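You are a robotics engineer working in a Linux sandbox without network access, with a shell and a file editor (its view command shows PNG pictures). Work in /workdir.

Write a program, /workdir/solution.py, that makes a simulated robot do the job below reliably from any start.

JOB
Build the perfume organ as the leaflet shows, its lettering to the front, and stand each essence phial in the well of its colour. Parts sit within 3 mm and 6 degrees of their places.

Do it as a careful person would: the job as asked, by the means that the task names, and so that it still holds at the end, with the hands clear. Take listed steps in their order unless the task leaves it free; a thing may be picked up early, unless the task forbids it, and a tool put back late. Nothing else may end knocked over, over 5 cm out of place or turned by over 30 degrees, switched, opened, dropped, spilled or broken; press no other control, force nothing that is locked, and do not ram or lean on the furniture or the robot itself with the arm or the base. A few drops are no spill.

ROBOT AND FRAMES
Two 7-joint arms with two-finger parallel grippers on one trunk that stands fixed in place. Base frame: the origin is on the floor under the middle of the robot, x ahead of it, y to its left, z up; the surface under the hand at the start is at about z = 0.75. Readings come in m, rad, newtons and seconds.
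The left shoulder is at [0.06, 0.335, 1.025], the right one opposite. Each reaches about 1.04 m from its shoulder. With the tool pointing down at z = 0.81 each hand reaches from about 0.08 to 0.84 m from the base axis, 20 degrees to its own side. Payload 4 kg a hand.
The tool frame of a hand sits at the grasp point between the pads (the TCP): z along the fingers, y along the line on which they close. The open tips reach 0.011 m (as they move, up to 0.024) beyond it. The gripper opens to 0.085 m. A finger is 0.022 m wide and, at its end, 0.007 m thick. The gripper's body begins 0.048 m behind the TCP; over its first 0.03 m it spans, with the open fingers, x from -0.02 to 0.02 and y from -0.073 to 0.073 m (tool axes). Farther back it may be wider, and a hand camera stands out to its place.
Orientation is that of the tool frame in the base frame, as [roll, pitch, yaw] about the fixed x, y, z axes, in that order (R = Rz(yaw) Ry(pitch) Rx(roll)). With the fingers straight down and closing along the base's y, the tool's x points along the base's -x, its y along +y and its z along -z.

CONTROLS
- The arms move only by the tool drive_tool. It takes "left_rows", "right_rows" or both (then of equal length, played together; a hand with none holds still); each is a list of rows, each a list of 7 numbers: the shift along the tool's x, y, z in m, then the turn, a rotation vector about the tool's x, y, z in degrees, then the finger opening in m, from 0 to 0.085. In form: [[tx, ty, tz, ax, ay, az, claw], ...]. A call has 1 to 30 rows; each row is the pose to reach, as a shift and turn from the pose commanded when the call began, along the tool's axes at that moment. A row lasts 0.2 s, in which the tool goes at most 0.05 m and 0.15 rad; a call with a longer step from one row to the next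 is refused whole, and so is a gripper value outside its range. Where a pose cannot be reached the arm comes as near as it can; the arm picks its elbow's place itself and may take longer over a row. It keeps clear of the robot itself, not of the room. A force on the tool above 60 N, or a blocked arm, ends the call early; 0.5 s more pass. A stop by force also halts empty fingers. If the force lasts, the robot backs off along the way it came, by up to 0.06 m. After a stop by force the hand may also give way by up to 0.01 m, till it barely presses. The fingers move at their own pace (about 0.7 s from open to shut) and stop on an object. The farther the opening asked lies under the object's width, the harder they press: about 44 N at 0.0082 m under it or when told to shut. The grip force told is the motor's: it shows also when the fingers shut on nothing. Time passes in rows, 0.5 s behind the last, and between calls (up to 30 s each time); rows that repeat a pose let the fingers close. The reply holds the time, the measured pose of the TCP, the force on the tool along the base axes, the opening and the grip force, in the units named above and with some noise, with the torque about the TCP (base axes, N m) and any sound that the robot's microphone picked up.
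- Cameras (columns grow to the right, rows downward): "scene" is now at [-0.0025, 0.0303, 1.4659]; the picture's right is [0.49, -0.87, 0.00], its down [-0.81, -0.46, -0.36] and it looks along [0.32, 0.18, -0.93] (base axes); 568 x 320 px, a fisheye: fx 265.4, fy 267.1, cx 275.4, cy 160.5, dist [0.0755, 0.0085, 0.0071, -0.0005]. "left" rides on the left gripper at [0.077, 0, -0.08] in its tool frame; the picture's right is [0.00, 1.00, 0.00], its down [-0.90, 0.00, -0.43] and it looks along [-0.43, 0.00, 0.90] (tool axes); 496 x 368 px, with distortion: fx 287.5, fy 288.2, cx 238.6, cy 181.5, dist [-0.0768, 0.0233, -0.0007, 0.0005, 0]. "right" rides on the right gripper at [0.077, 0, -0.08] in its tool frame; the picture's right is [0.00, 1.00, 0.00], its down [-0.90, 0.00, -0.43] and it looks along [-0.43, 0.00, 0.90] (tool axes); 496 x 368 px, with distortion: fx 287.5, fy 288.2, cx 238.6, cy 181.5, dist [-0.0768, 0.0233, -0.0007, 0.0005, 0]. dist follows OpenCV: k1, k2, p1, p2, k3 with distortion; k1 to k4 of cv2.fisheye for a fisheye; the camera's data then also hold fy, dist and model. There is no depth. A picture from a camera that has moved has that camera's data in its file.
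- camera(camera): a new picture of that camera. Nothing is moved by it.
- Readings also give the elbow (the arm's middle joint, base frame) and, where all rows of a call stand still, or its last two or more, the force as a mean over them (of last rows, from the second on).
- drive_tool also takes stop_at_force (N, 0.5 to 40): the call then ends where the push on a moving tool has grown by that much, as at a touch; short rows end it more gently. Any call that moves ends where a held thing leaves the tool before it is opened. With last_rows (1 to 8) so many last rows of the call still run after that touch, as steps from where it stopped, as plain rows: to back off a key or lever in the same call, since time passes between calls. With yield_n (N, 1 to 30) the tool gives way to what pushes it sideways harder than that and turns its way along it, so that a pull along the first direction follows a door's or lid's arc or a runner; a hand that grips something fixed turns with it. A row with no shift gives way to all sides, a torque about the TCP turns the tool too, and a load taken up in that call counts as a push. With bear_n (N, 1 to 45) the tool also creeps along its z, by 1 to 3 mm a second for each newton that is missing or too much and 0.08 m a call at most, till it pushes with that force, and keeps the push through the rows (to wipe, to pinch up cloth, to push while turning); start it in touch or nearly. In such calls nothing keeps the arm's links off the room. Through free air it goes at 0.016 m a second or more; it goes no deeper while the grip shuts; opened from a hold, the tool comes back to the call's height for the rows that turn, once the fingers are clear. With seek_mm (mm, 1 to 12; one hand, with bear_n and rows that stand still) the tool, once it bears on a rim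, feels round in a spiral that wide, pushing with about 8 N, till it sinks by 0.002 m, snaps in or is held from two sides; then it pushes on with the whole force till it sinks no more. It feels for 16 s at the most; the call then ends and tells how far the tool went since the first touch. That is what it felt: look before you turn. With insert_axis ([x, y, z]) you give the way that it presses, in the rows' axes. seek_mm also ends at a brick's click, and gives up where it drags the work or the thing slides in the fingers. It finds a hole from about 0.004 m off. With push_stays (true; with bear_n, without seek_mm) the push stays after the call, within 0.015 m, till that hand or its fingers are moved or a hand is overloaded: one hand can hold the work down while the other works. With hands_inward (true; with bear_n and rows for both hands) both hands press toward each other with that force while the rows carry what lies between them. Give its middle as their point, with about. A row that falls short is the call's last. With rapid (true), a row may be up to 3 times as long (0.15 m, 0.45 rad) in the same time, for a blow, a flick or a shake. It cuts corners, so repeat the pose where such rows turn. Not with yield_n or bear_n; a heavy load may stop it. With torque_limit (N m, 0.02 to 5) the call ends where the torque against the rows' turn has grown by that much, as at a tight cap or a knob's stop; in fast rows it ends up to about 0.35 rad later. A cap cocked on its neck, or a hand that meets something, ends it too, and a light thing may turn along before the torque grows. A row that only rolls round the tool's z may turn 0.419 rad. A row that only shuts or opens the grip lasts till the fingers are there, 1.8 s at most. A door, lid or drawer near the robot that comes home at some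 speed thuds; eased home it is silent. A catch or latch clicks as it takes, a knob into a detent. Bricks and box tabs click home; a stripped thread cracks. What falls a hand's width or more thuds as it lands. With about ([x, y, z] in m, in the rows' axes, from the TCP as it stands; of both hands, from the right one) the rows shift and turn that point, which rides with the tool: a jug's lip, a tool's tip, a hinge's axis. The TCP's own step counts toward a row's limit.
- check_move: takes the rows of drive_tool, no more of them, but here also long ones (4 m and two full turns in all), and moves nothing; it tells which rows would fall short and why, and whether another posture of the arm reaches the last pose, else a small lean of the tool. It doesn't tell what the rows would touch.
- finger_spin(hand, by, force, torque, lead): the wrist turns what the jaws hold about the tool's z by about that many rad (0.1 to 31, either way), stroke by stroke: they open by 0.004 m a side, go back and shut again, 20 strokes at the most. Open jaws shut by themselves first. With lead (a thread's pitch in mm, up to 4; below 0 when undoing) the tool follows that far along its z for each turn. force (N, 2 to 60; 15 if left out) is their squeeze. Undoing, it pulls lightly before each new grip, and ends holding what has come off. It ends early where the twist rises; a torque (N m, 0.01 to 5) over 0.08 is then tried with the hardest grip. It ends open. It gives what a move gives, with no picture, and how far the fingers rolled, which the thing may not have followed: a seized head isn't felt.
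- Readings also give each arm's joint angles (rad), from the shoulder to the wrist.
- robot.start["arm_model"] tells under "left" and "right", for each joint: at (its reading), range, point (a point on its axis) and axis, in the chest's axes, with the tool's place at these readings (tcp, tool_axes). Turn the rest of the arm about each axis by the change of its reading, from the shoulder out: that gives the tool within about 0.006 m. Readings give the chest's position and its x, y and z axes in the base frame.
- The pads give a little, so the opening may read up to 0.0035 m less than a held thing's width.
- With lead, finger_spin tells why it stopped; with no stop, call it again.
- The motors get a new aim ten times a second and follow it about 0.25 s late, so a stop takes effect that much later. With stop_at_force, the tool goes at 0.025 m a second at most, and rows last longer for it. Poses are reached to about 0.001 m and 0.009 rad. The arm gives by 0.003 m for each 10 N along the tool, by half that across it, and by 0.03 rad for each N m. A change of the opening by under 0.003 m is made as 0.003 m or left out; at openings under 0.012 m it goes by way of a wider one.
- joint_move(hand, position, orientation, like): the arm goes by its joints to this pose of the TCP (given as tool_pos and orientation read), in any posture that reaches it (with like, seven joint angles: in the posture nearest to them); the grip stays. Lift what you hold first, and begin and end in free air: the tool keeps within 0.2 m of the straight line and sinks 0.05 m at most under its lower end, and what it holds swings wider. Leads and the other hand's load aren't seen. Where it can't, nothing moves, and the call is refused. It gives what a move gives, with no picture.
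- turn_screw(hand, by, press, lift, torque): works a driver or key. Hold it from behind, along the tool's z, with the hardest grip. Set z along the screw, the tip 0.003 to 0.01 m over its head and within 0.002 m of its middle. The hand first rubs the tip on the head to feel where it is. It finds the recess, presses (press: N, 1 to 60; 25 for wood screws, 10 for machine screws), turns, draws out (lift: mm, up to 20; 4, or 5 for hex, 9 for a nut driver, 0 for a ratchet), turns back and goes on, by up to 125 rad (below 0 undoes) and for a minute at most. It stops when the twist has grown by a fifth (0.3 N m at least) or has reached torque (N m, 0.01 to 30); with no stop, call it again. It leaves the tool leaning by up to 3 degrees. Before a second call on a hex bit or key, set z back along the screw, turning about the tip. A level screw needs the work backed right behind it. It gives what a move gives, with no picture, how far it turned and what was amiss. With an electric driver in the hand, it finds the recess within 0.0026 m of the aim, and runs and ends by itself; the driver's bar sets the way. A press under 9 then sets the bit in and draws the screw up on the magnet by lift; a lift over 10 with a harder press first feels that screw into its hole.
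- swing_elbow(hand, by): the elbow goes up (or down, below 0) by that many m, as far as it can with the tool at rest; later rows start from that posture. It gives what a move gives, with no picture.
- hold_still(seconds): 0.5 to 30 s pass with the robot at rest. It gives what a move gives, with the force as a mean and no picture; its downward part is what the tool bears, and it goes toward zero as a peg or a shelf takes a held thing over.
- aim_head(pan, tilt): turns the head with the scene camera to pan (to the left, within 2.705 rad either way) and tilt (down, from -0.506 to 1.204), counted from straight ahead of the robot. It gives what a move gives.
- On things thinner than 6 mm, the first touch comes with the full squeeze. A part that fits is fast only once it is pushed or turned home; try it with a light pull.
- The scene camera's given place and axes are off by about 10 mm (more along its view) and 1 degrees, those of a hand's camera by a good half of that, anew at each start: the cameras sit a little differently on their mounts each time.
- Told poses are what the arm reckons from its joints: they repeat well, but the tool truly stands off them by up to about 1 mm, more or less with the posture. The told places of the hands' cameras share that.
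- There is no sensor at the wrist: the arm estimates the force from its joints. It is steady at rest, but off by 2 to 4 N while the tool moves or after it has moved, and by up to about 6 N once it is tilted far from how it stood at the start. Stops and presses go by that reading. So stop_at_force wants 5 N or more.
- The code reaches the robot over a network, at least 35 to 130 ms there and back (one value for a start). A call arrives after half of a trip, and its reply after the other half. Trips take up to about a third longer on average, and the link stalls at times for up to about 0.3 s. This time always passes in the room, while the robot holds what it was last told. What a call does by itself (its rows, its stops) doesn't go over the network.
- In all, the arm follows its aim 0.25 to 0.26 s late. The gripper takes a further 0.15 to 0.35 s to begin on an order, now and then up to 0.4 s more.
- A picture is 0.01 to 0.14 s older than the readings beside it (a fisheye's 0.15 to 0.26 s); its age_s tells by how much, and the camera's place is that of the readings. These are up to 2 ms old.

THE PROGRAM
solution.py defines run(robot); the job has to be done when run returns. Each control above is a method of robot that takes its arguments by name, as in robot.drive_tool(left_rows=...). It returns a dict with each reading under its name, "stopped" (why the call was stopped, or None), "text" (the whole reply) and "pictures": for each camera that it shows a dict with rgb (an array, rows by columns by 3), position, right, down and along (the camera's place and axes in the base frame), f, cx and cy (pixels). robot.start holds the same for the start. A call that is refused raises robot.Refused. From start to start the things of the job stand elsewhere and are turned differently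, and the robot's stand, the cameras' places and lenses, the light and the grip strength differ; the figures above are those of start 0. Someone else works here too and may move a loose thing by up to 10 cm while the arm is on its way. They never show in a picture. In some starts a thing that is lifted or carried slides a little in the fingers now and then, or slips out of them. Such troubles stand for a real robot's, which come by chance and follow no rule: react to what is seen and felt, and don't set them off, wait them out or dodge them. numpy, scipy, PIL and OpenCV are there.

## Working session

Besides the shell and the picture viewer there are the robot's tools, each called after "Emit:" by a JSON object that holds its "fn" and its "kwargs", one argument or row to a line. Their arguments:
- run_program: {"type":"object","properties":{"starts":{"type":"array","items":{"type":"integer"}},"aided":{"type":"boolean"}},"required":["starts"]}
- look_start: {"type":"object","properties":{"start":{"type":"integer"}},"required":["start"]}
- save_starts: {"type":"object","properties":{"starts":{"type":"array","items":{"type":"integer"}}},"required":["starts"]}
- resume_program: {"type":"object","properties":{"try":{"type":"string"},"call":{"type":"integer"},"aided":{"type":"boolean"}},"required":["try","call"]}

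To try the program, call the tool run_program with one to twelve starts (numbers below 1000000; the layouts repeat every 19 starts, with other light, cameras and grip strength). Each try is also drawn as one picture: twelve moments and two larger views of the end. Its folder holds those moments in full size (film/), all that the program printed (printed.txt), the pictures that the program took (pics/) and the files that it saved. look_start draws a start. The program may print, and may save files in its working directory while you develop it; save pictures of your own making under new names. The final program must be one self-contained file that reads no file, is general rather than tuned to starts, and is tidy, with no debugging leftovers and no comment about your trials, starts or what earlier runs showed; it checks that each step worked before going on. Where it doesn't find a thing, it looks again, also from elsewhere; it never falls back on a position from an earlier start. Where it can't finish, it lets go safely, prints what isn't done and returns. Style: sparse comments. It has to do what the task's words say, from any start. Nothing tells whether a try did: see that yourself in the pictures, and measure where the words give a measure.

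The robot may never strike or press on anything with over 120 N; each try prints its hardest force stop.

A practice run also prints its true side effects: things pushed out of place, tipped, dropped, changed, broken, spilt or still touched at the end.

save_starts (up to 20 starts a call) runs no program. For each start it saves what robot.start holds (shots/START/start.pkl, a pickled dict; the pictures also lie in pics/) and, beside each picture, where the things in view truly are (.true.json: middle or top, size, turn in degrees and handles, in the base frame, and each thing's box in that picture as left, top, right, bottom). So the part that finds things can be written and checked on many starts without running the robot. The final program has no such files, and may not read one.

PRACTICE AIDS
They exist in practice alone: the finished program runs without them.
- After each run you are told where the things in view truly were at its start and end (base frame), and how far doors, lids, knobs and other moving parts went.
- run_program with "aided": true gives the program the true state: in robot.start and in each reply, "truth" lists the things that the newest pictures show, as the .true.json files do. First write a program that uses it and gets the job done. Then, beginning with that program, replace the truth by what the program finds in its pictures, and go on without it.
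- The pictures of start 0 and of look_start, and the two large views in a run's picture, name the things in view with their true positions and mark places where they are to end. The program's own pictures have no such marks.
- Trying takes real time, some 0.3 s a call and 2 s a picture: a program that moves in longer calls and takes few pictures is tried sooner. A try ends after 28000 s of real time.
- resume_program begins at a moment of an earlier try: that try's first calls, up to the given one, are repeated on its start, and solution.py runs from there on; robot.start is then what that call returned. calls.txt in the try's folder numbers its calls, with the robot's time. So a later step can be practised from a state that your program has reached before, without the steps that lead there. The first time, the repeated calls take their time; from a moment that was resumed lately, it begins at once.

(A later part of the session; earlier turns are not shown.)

View /workdir/v/0scene.png

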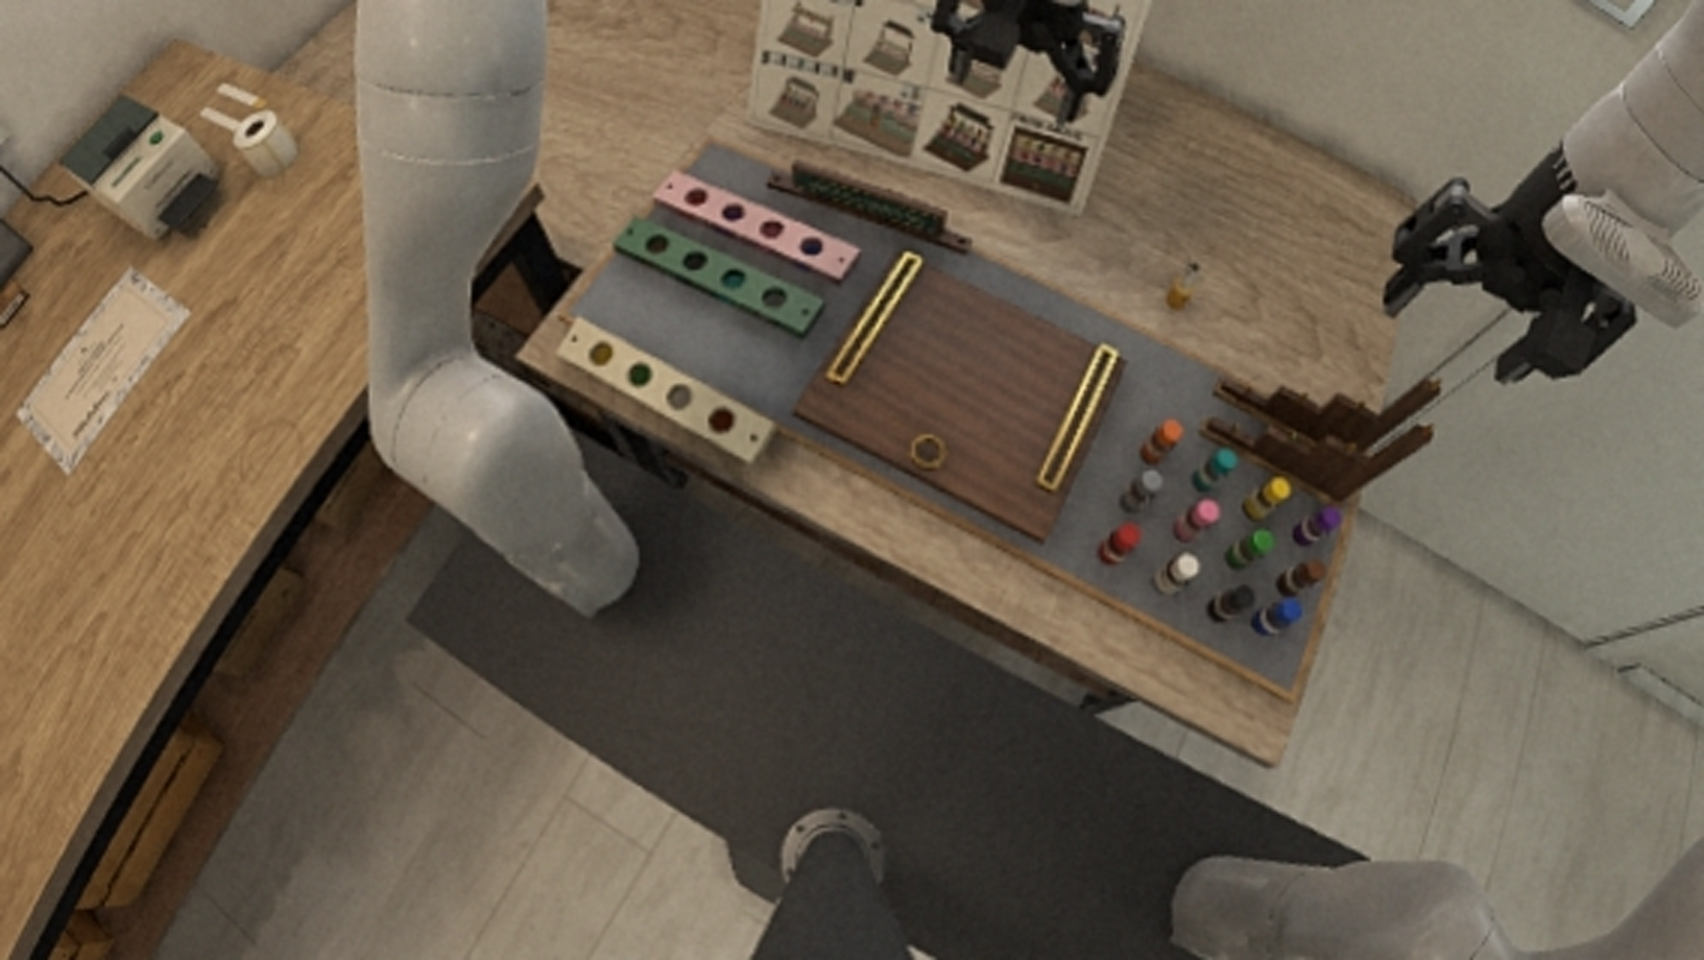

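View /workdir/v/0right.png

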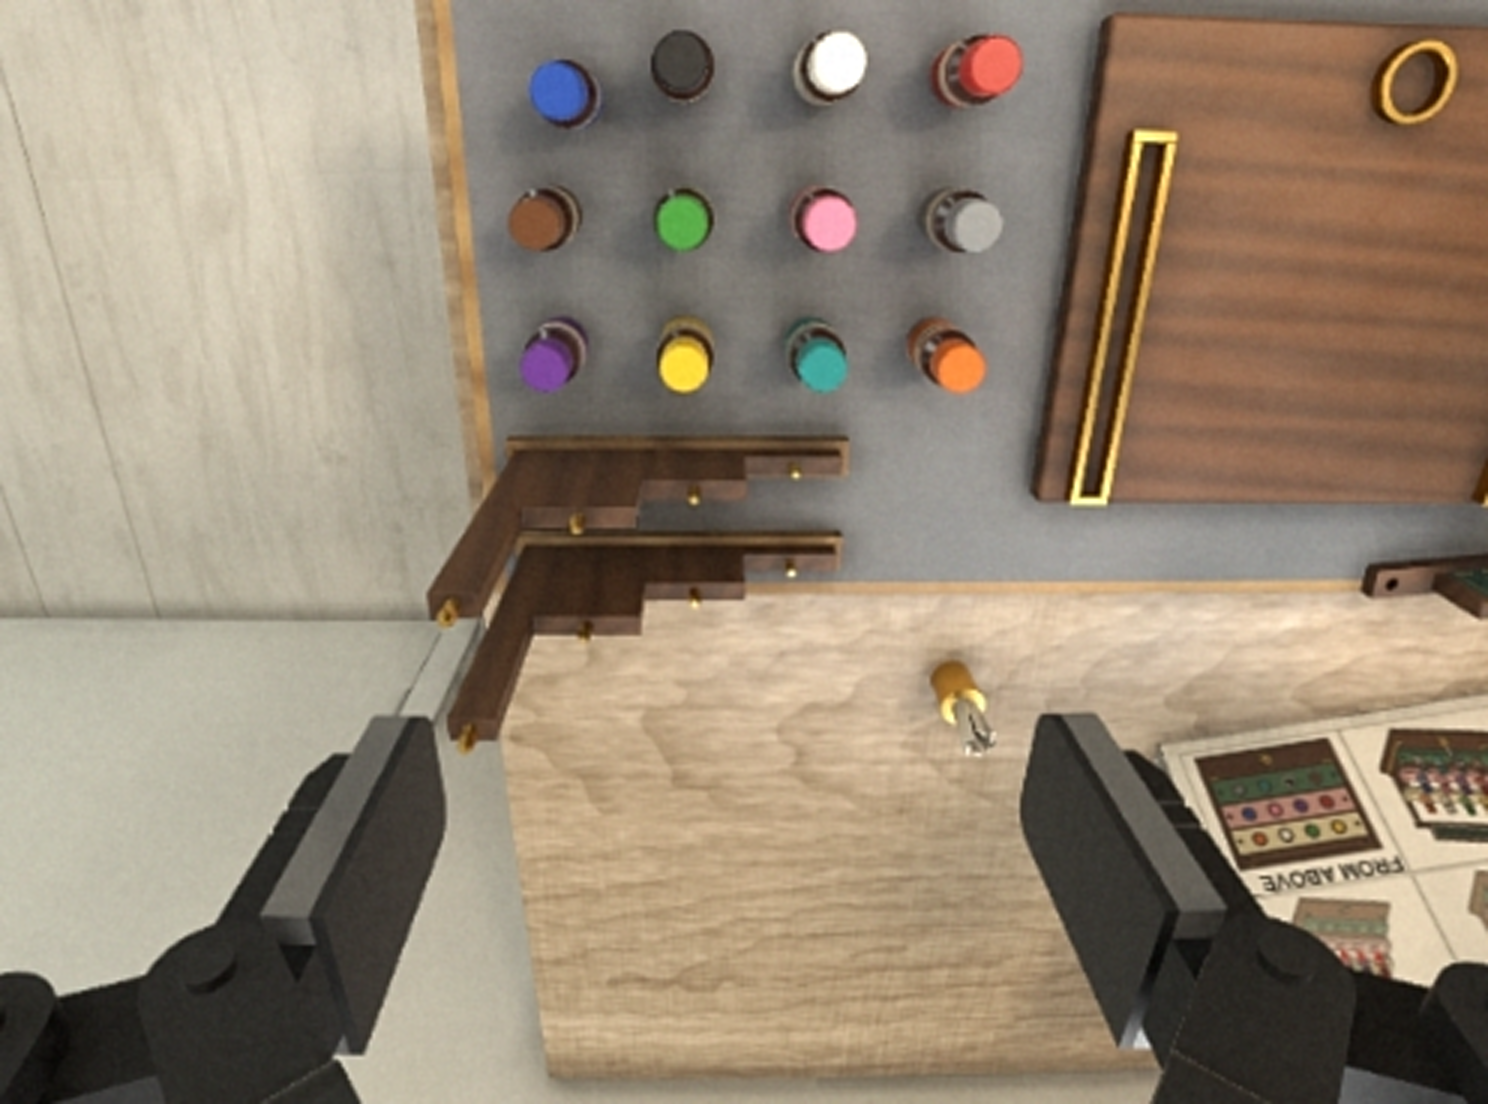

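View /workdir/v/sc0.png

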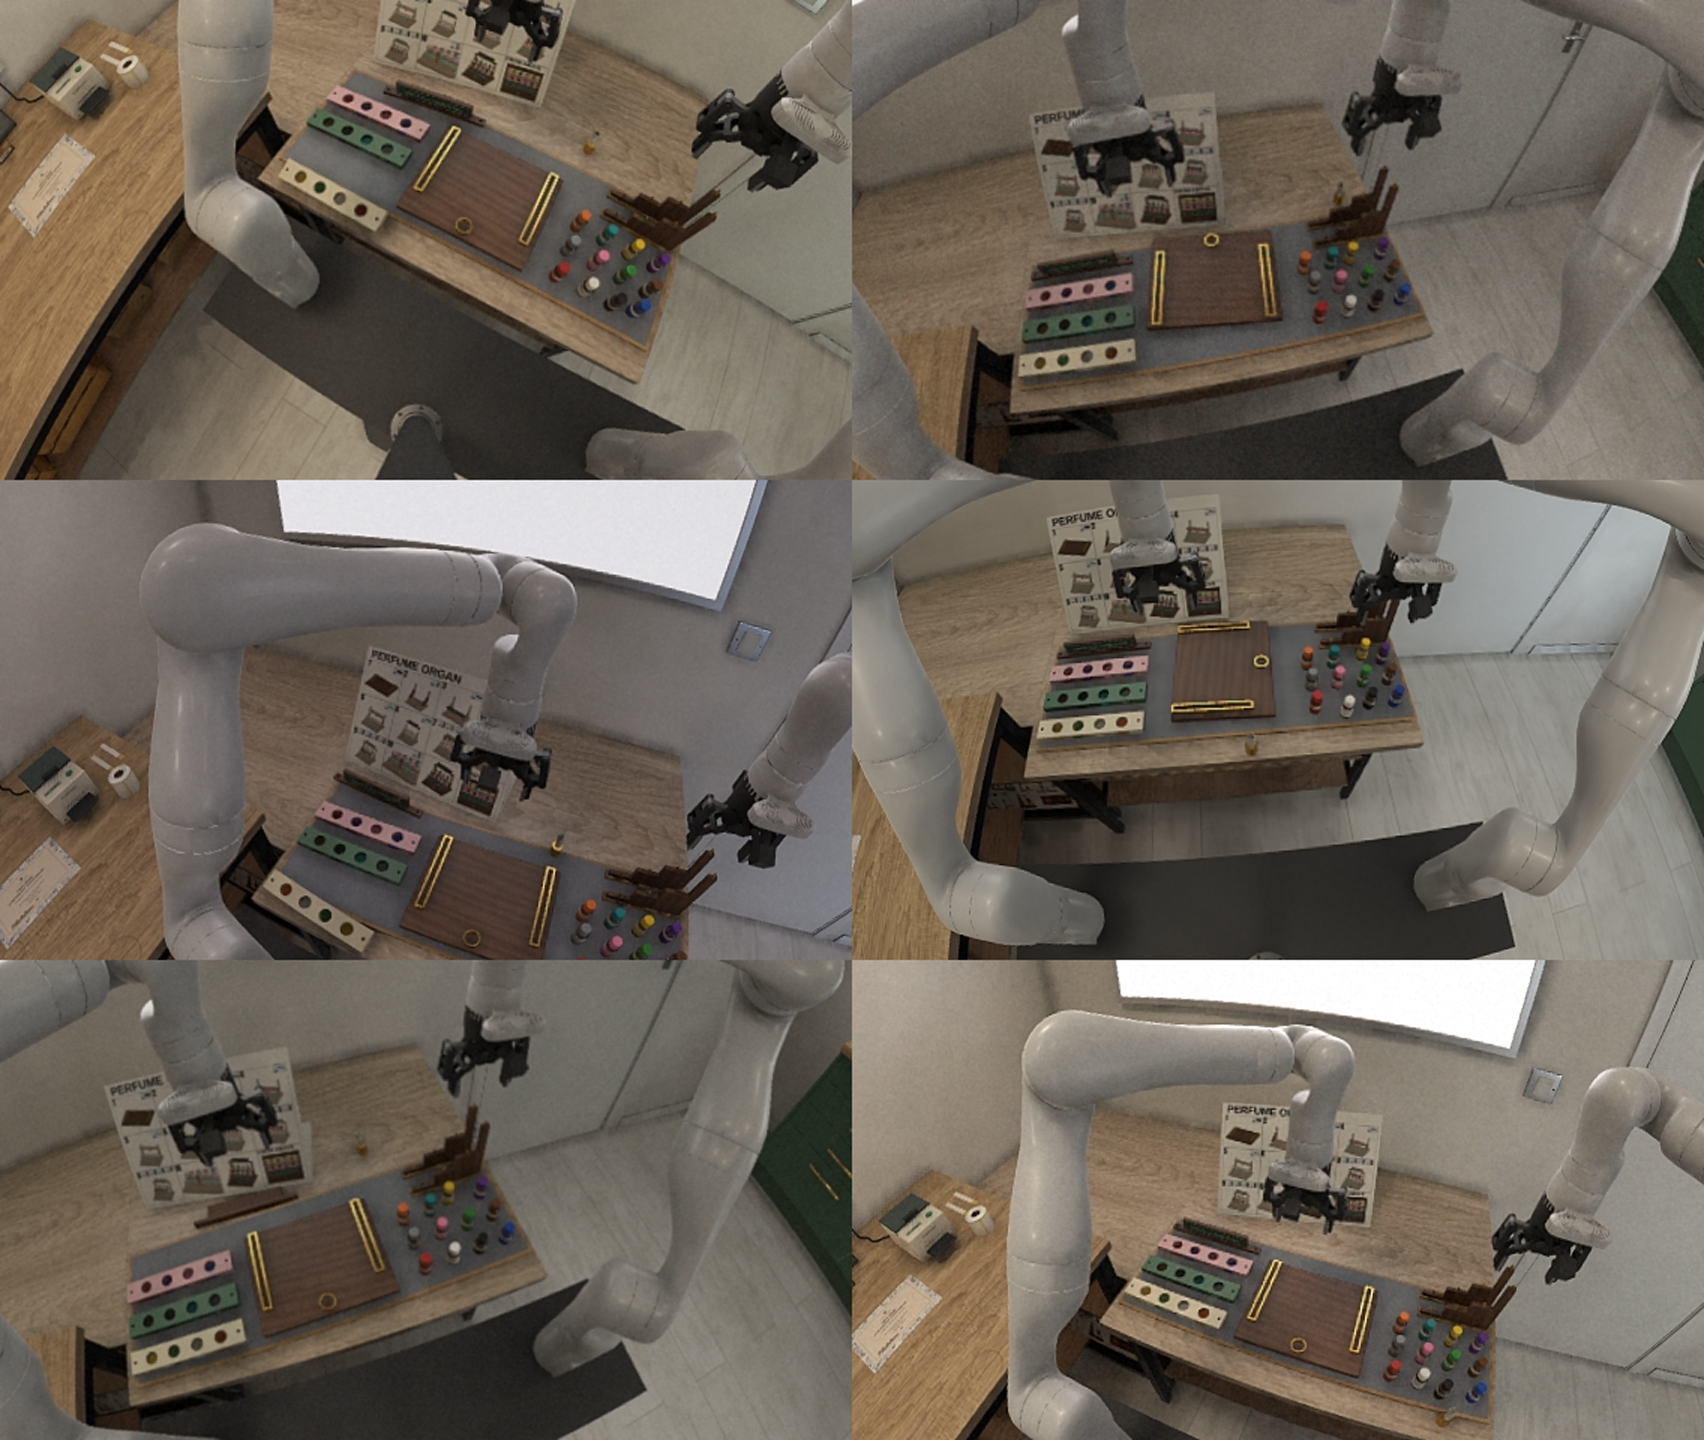

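View /workdir/v/sc6.png

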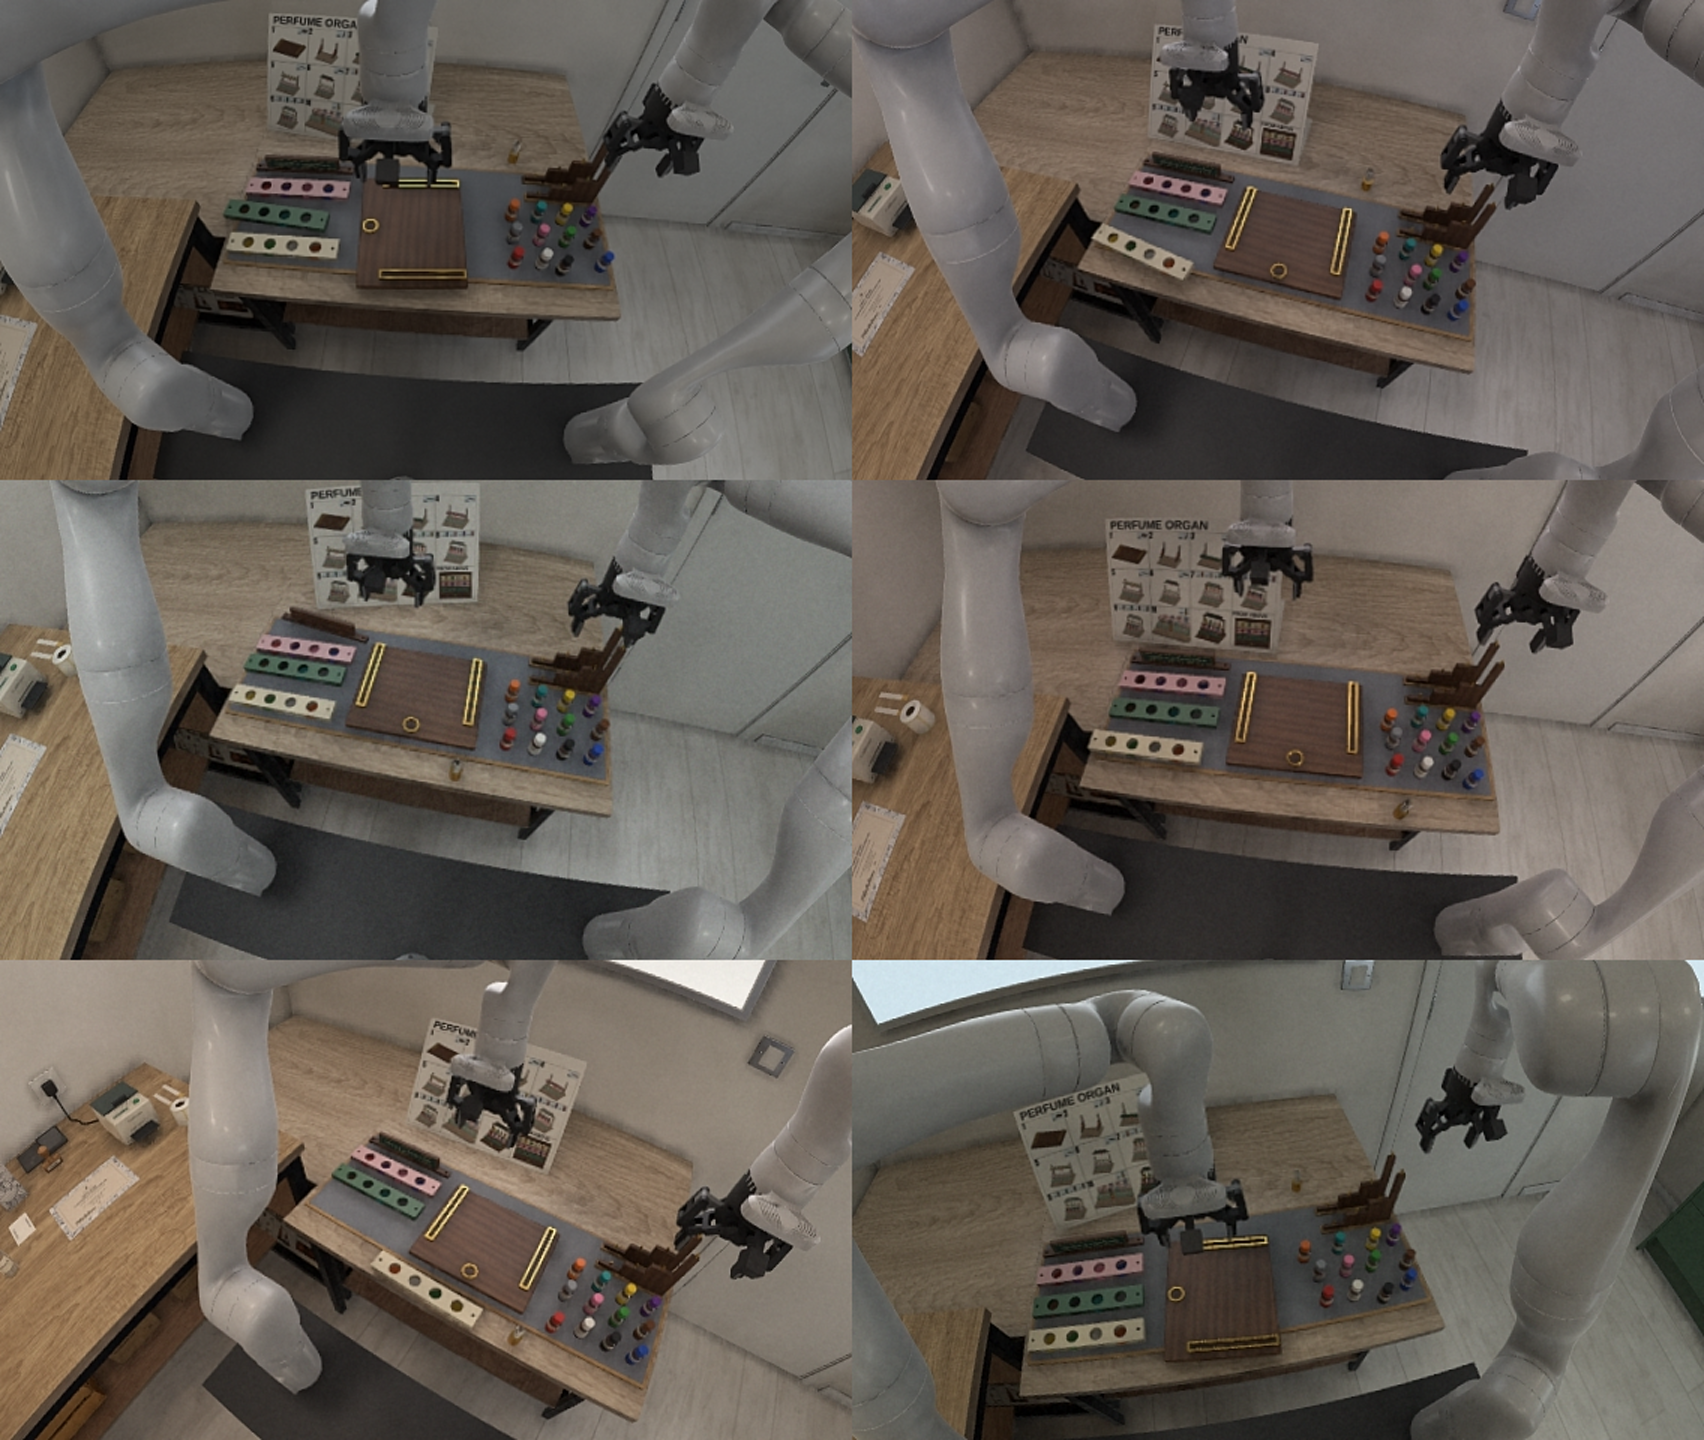

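View /workdir/v/sc12.png

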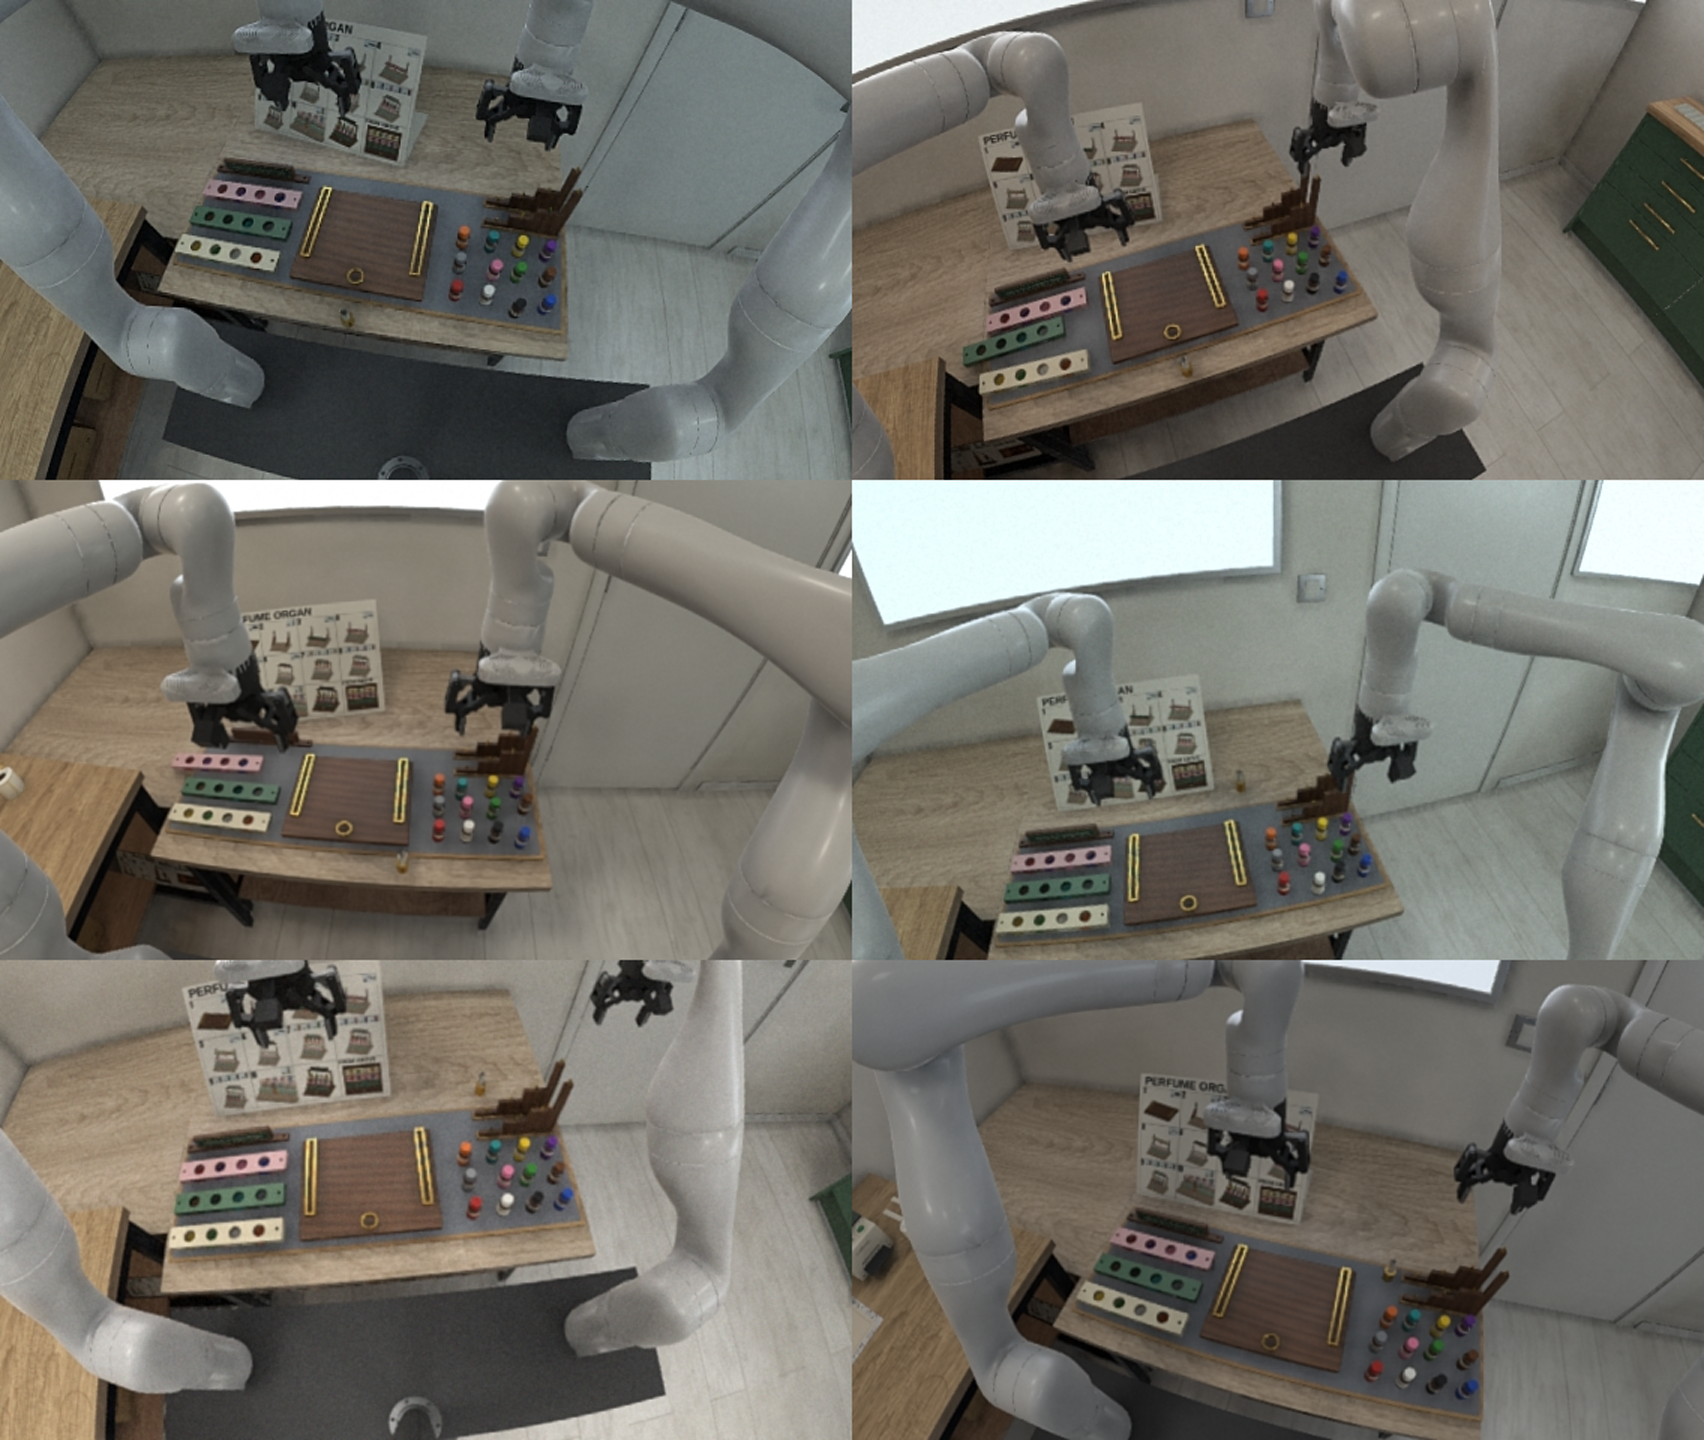

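```bash
cd /workdir; python3 - <<'E'
import json,pickle
for i in range(19):
    th={}
    for c in ['scene','right','left']:
        d=json.load(open(f'shots/{i}/pics/000_{c}.true.json'))
        for x in d['things']: th[(x['name'],tuple(x['centre']))]=x
    s=pickle.load(open(f'shots/{i}/start.pkl','rb'))
    print(i, len(th), s['left_tool_pos'], s['right_tool_pos'], s['chest position'])
    print('   ', '; '.join(f"{x['name'].replace(' essence phial','')} {x['centre'][0]:.3f},{x['centre'][1]:.3f} y{x['yaw']:.0f}"+(f" t{x['tilt']}" if x['tilt'] else '') for x in sorted(th.values(),key=lambda x:x['name']) if 'phial' not in x['name']))
E
```

```text
0 16 [0.5206, 0.156, 1.016] [0.4144, -0.1991, 1.0888] [-0.0001, -0.0, 1.0247]
    cream tier 0.239,0.363 y-91 t12; green tier 0.379,0.390 y-90; organ base 0.388,0.100 y-90; pink tier 0.455,0.390 y-90; stepped cheek 0.476,-0.218 y-180; stepped cheek 0.528,-0.218 y-180
1 16 [0.4538, 0.0726, 1.0775] [0.4489, -0.3067, 1.0896] [-0.0001, 0.0001, 1.0247]
    cream tier 0.334,0.284 y-90; green tier 0.410,0.284 y-90; organ base 0.469,-0.009 y83; pink tier 0.486,0.284 y-90; stepped cheek 0.506,-0.324 y180; stepped cheek 0.558,-0.324 y180
2 16 [0.451, 0.0891, 1.0329] [0.4633, -0.2843, 1.0215] [-0.0, -0.0001, 1.0248]
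    cream tier 0.237,0.344 y84 t10; green tier 0.373,0.342 y-89; organ base 0.388,0.052 y-89; pink tier 0.449,0.344 y-89; stepped cheek 0.482,-0.264 y-179; stepped cheek 0.534,-0.263 y-179
3 16 [0.5307, 0.1162, 1.0104] [0.4755, -0.2631, 1.0008] [0.0001, 0.0, 1.0248]
    cream tier 0.448,0.331 y-90; green tier 0.524,0.331 y-90; organ base 0.574,0.036 y-2; pink tier 0.600,0.331 y-90; stepped cheek 0.619,-0.277 y180; stepped cheek 0.671,-0.277 y180
4 16 [0.4489, 0.1018, 1.0491] [0.4549, -0.2978, 1.0477] [0.0, -0.0002, 1.0249]
    cream tier 0.275,0.336 y-88; green tier 0.351,0.339 y-88; organ base 0.371,0.049 y-88; pink tier 0.427,0.342 y-88; stepped cheek 0.470,-0.265 y-178; stepped cheek 0.522,-0.263 y-178
5 16 [0.5235, 0.1468, 1.006] [0.4885, -0.2388, 1.0629] [-0.0001, -0.0001, 1.0248]
    cream tier 0.403,0.390 y-90; green tier 0.479,0.390 y-90; organ base 0.488,0.100 y-90; pink tier 0.555,0.390 y-90; stepped cheek 0.576,-0.218 y-180; stepped cheek 0.628,-0.218 y-180
6 16 [0.3739, 0.0402, 1.0528] [0.4301, -0.3332, 1.0562] [-0.0001, -0.0002, 1.0249]
    cream tier 0.403,0.290 y-90; green tier 0.480,0.325 y-95; organ base 0.467,0.020 y-176; pink tier 0.555,0.290 y-90; stepped cheek 0.576,-0.318 y-180; stepped cheek 0.628,-0.318 y-180
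7 16 [0.4907, 0.233, 1.0663] [0.4246, -0.1756, 1.0944] [-0.0001, -0.0, 1.0247]
    cream tier 0.370,0.399 y-99; green tier 0.479,0.390 y-90; organ base 0.488,0.100 y-90; pink tier 0.555,0.390 y-90; stepped cheek 0.576,-0.218 y-180; stepped cheek 0.628,-0.218 y-180
8 16 [0.52, 0.1584, 0.9995] [0.5029, -0.2056, 1.0147] [0.0001, 0.0001, 1.0246]
    cream tier 0.403,0.390 y-90; green tier 0.494,0.395 y-90; organ base 0.488,0.100 y-90; pink tier 0.555,0.390 y-90; stepped cheek 0.576,-0.218 y-180; stepped cheek 0.628,-0.218 y-180
9 16 [0.5384, 0.0733, 1.0287] [0.4446, -0.3127, 1.0697] [0.0, -0.0001, 1.0246]
    cream tier 0.347,0.308 y-90; green tier 0.433,0.290 y-90; organ base 0.442,0.000 y-90; pink tier 0.509,0.290 y-90; stepped cheek 0.531,-0.318 y-180; stepped cheek 0.583,-0.318 y-180
10 16 [0.5015, 0.2082, 1.0513] [0.4238, -0.1778, 1.0866] [0.0001, -0.0001, 1.0246]
    cream tier 0.328,0.212 y88; green tier 0.479,0.440 y-90; organ base 0.488,0.150 y-90; pink tier 0.555,0.440 y-90; stepped cheek 0.576,-0.168 y180; stepped cheek 0.628,-0.168 y180
11 16 [0.3751, 0.0231, 1.0215] [0.4656, -0.4207, 1.054] [0.0, 0.0, 1.0248]
    cream tier 0.353,0.290 y-90; green tier 0.429,0.290 y-90; organ base 0.408,0.011 y175; pink tier 0.505,0.290 y-90; stepped cheek 0.526,-0.318 y180; stepped cheek 0.578,-0.318 y180
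12 16 [0.4118, 0.2038, 1.1015] [0.4484, -0.1025, 1.0461] [0.0, -0.0002, 1.0248]
    cream tier 0.305,0.439 y-91; green tier 0.381,0.438 y-91; organ base 0.383,0.147 y-91; pink tier 0.457,0.436 y-91; stepped cheek 0.464,-0.172 y179; stepped cheek 0.516,-0.174 y179
13 16 [0.4536, 0.0761, 1.0244] [0.5108, -0.364, 1.0154] [-0.0001, 0.0, 1.0248]
    cream tier 0.406,0.305 y-93; green tier 0.493,0.349 y-88; organ base 0.488,0.000 y-90; pink tier 0.555,0.290 y-90; stepped cheek 0.576,-0.318 y180; stepped cheek 0.628,-0.318 y180
14 16 [0.3931, 0.2384, 1.0999] [0.4477, -0.1038, 1.095] [0.0, -0.0001, 1.0247]
    cream tier 0.453,0.440 y-90; green tier 0.529,0.440 y-90; organ base 0.538,0.150 y-90; pink tier 0.607,0.504 y-88; stepped cheek 0.626,-0.168 y-180; stepped cheek 0.678,-0.168 y-180
15 16 [0.5297, 0.121, 1.0275] [0.4621, -0.2863, 1.0434] [-0.0, 0.0001, 1.0247]
    cream tier 0.453,0.340 y-90; green tier 0.529,0.340 y-90; organ base 0.538,0.050 y-90; pink tier 0.605,0.340 y-90; stepped cheek 0.626,-0.268 y-180; stepped cheek 0.678,-0.268 y-180
16 16 [0.4459, 0.1104, 1.0972] [0.5587, -0.4454, 1.0066] [0.0, 0.0, 1.025]
    cream tier 0.303,0.340 y-90; green tier 0.379,0.340 y-90; organ base 0.388,0.050 y-90; pink tier 0.455,0.340 y-90; stepped cheek 0.476,-0.268 y-180; stepped cheek 0.528,-0.268 y-180
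17 16 [0.4353, 0.1478, 1.0607] [0.4996, -0.2142, 1.0484] [-0.0001, 0.0, 1.0248]
    cream tier 0.288,0.381 y-90; green tier 0.364,0.381 y-90; organ base 0.387,0.091 y-89; pink tier 0.440,0.381 y-90; stepped cheek 0.461,-0.227 y-180; stepped cheek 0.513,-0.227 y-180
18 16 [0.5373, 0.0829, 1.0221] [0.4826, -0.3633, 1.0869] [-0.0, -0.0001, 1.0248]
    cream tier 0.267,0.338 y-89; green tier 0.343,0.339 y-89; organ base 0.355,0.049 y-89; pink tier 0.419,0.340 y-89; stepped cheek 0.447,-0.268 y-179; stepped cheek 0.499,-0.267 y-179
```

```bash
cd /workdir; mkdir -p dev; cat > dev/base0.py <<'E'
import numpy as np, cv2, pickle
from scipy.spatial.transform import Rotation as Rot

def down(yaw_deg, pitch_deg=0.0):
    # yaw 0: camera on the robot's side looking ahead; pitch>0 tips the fingers toward the heading
    R0 = np.diag([-1.0, 1.0, -1.0])
    return Rot.from_euler('z', yaw_deg, degrees=True).as_matrix() @ Rot.from_euler('y', -pitch_deg, degrees=True).as_matrix() @ R0

class Arm:
    def __init__(s, robot, side):
        s.r, s.side = robot, side
        s.read(robot.start); s.w = 0.085
    def read(s, rep):
        s.rep = rep
        s.p = np.array(rep[s.side+'_tool_pos']); s.R = Rot.from_euler('xyz', rep[s.side+'_orientation']).as_matrix()
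    def go(s, p, R=None, w=None, step=0.04, **kw):
        R = s.R if R is None else R
        if w is not None: s.w = w
        for _ in range(3):
            d = s.R.T @ (np.array(p) - s.p); rv = Rot.from_matrix(s.R.T @ R).as_rotvec()
            n = int(max(1, np.ceil(np.linalg.norm(d)/step), np.ceil(np.linalg.norm(rv)/0.13)))
            rows = [[*(d*i/n), *np.degrees(rv*i/n), s.w] for i in range(1, n+1)]
            rep = s.r.drive_tool(**{s.side+'_rows': [[float(x) for x in r] for r in rows[:30]]}, **kw)
            s.read(rep)
            if rep['stopped']: print('stopped', rep['stopped'])
            if n <= 30 or rep['stopped']: break
        return rep
    def shot(s, name):
        rep = s.r.camera(camera=s.side)
        pic = rep['pictures'][s.side]
        pic = dict(pic); pic['tool_p']=s.p; pic['tool_R']=s.R
        pickle.dump(pic, open(name+'.pkl','wb'))
        return pic
E
cat dev/base0.py > solution.py; cat >> solution.py <<'E'

def run(robot):
    L = Arm(robot,'left'); Rr = Arm(robot,'right')
    rep = L.go([0.50,0.28,1.02], down(0,30)); print(rep['text']); print({k:(v if k!='pictures' else list(v)) for k,v in rep.items() if k!='text'})
    L.shot('l0')
    L.go([0.52,0.28,0.95], down(0,40)); L.shot('l1')
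    L.go([0.56,0.20,1.00], down(0,35)); L.shot('l2')
    L.go([0.56,0.34,1.00], down(0,35)); L.shot('l3')
    L.go([0.53,0.34,0.90], down(0,35)); L.shot('l4')
    L.go([0.53,0.20,0.90], down(0,35)); L.shot('l5')
    print(L.rep['text'])
E
```

```text
(no output)
```

Emit:
{"fn": "run_program", "kwargs": {
  "starts": [0],
  "aided": true
}}

```text
start 0: the program ran to its end; ended at 11 s after 12 calls; force stops 0; side effects: none; picture: runs/002_start0/film.png
truly, at the start (base frame, m): organ base middle [0.388, 0.1, 0.77], turned -90.0 degrees; stepped cheek middle [0.476, -0.218, 0.845], turned -180.0 degrees; stepped cheek middle [0.528, -0.218, 0.845], turned -180.0 degrees; green tier middle [0.379, 0.39, 0.767], turned -90.0 degrees; brown essence phial middle [0.361, -0.272, 0.788], turned -69.0 degrees; black essence phial middle [0.303, -0.213, 0.788], turned -134.0 degrees; teal essence phial middle [0.419, -0.154, 0.788], turned -43.0 degrees; grey essence phial middle [0.361, -0.095, 0.788], turned -108.0 degrees; pink tier middle [0.455, 0.39, 0.767], turned -90.0 degrees; red essence phial middle [0.303, -0.095, 0.788], turned -160.0 degrees; purple essence phial middle [0.419, -0.272, 0.788], turned -17.0 degrees; pink essence phial middle [0.361, -0.154, 0.788], turned -95.0 degrees; blue essence phial middle [0.313, -0.26, 0.788], turned 116.0 degrees; cream tier middle [0.239, 0.363, 0.764], turned -91.0 degrees; yellow essence phial middle [0.419, -0.213, 0.788], turned -30.0 degrees; green essence phial middle [0.361, -0.213, 0.788], turned -82.0 degrees
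truly, at the end (base frame, m): organ base middle [0.388, 0.1, 0.77], turned -90.0 degrees; stepped cheek middle [0.476, -0.218, 0.845], turned -180.0 degrees; stepped cheek middle [0.528, -0.218, 0.845], turned -180.0 degrees; green tier middle [0.379, 0.39, 0.767], turned -90.0 degrees; brown essence phial middle [0.361, -0.272, 0.788], turned -69.0 degrees; black essence phial middle [0.303, -0.213, 0.788], turned -134.0 degrees; teal essence phial middle [0.419, -0.154, 0.788], turned -43.0 degrees; grey essence phial middle [0.361, -0.095, 0.788], turned -108.0 degrees; pink tier middle [0.455, 0.39, 0.767], turned -90.0 degrees; red essence phial middle [0.303, -0.095, 0.788], turned -160.0 degrees; purple essence phial middle [0.419, -0.272, 0.788], turned -17.0 degrees; pink essence phial middle [0.361, -0.154, 0.788], turned -95.0 degrees; blue essence phial middle [0.313, -0.26, 0.788], turned 116.0 degrees; cream tier middle [0.239, 0.363, 0.764], turned -91.0 degrees; yellow essence phial middle [0.419, -0.213, 0.788], turned -30.0 degrees; green essence phial middle [0.361, -0.213, 0.788], turned -82.0 degrees
}, {'name': 'black essence phial', 'centre': [0.303, -0.213, 0.788], 'size': [0.025, 0.025, 0.058], 'yaw': -134.0, 'tilt': 0, 'foot_top_z': [0.759, 0.817]}, {'name': 'teal essence phial', 'centre': [0.419, -0.154, 0.788], 'size': [0.025, 0.025, 0.058], 'yaw': -43.0, 'tilt': 0, 'foot_top_z': [0.759, 0.817]}, {'name': 'grey essence phial', 'centre': [0.361, -0.095, 0.788], 'size': [0.025, 0.025, 0.058], 'yaw': -108.0, 'tilt': 0, 'foot_top_z': [0.759, 0.817]}, {'name': 'pink tier', 'centre': [0.455, 0.39, 0.767], 'size': [0.244, 0.044, 0.017], 'yaw': -90.0, 'tilt': 0, 'foot_top_z': [0.759, 0.776]}, {'name': 'red essence phial', 'centre': [0.303, -0.095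, 0.788], 'size': [0.025, 0.025, 0.058], 'yaw': -160.0, 'tilt': 0, 'foot_top_z': [0.759, 0.817]}, {'name': 'purple essence phial', 'centre': [0.419, -0.272, 0.788], 'size': [0.025, 0.025, 0.058], 'yaw': -17.0, 'tilt': 0, 'foot_top_z': [0.759, 0.817]}, {'name': 'pink essence phial', 'centre': [0.361, -0.154, 0.788], 'size': [0.025, 0.025, 0.058], 'yaw': -95.0, 'tilt': 0, 'foot_top_z': [0.759, 0.817]}, {'name': 'blue essence phial', 'centre': [0.313, -0.26, 0.788], 'size': [0.025, 0.025, 0.058], 'yaw': 116.0, 'tilt': 0, 'foot_top_z': [0.759, 0.817]}, {'name': 'cream tier', 'centre': [0.239, 0.363, 0.764], 'size': [0.244, 0.044, 0.017], 'yaw': -91.0, 'tilt': 12, 'foot_top_z': [0.75, 0.777]}, {'name': 'yellow essence phial', 'centre': [0.419, -0.213, 0.788], 'size': [0.025, 0.025, 0.058], 'yaw': -30.0, 'tilt': 0, 'foot_top_z': [0.759, 0.817]}, {'name': 'green essence phial', 'centre': [0.361, -0.213, 0.788], 'size': [0.025, 0.025, 0.058], 'yaw': -82.0, 'tilt': 0, 'foot_top_z': [0.759, 0.817]}], 'pictures': []}
time_s: 11.1
left_tool_pos: [0.53, 0.1998, 0.9002]
left_orientation: [3.133, 0.613, -3.142]
left_contact_force: [0.8, 0.4, 1.5]
left_moment: [0.0, 0.44, -0.25]
left_width: 0.0853
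left_gripper_force: 0.0
left_joint angles: [-0.424, 0.801, -1.307, 2.175, 1.696, 1.054, 1.288]
left_elbow: [0.3269, 0.4611, 1.3219]
right_tool_pos: [0.4143, -0.1991, 1.0888]
right_orientation: [-3.142, 0.002, -3.14]
right_contact_force: [-1.2, -0.9, 0.5]
right_moment: [0.13, -0.14, 0.05]
right_width: 0.0853
right_gripper_force: 0.1
right_joint angles: [-0.525, 0.379, -1.255, 1.522, 0.361, 1.499, 2.41]
right_elbow: [0.185, -0.4137, 1.4179]
left joints allow a turn about the tool's z of: [1.745, -4.363]
chest position: [-0.0001, -0.0, 1.0247]
chest axes: [[1.0, 0.0, 0.0], [0.0, 1.0, 0.0], [0.0, 0.0, 1.0]]
head pan, tilt: [0.515, 1.201]
```

```bash
cd /workdir; ls -R runs/002_start0 | head -50; cat runs/002_start0/calls.txt; python3 - <<'E'
import cv2,pickle,numpy as np
for i in range(6):
    p=pickle.load(open(f'runs/002_start0/l{i}.pkl','rb'))
    cv2.imwrite(f'v/l{i}.png',cv2.resize(p['rgb'][::-1,::-1,::-1],None,fx=3,fy=3,interpolation=cv2.INTER_CUBIC))
E
```

```text
runs/002_start0:
calls.txt
film
film.png
l0.pkl
l1.pkl
l2.pkl
l3.pkl
l4.pkl
l5.pkl
pics
printed.txt
solution.py

runs/002_start0/film:
00_0s.png
01_0s.png
02_6s.png
03_6s.png
04_6s.png
05_6s.png
06_11s.png
07_11s.png
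08_11s.png
09_11s.png
10_11s.png
11_11s.png

runs/002_start0/pics:
000_left.json
000_left.png
000_right.json
000_right.png
000_scene.json
000_scene.png
002_left.json
002_left.png
005_left.json
005_left.png
007_left.json
007_left.png
009_left.json
009_left.png
011_left.json
011_left.png
014_left.json
014_left.png
1 1.5 s drive_tool
2 1.6 s camera
3 6.0 s drive_tool
4 6.0 s camera
5 7.1 s drive_tool
6 7.2 s camera
7 8.5 s drive_tool
8 8.6 s camera
9 9.7 s drive_tool
10 9.8 s camera
11 11.1 s drive_tool
12 11.2 s camera
```

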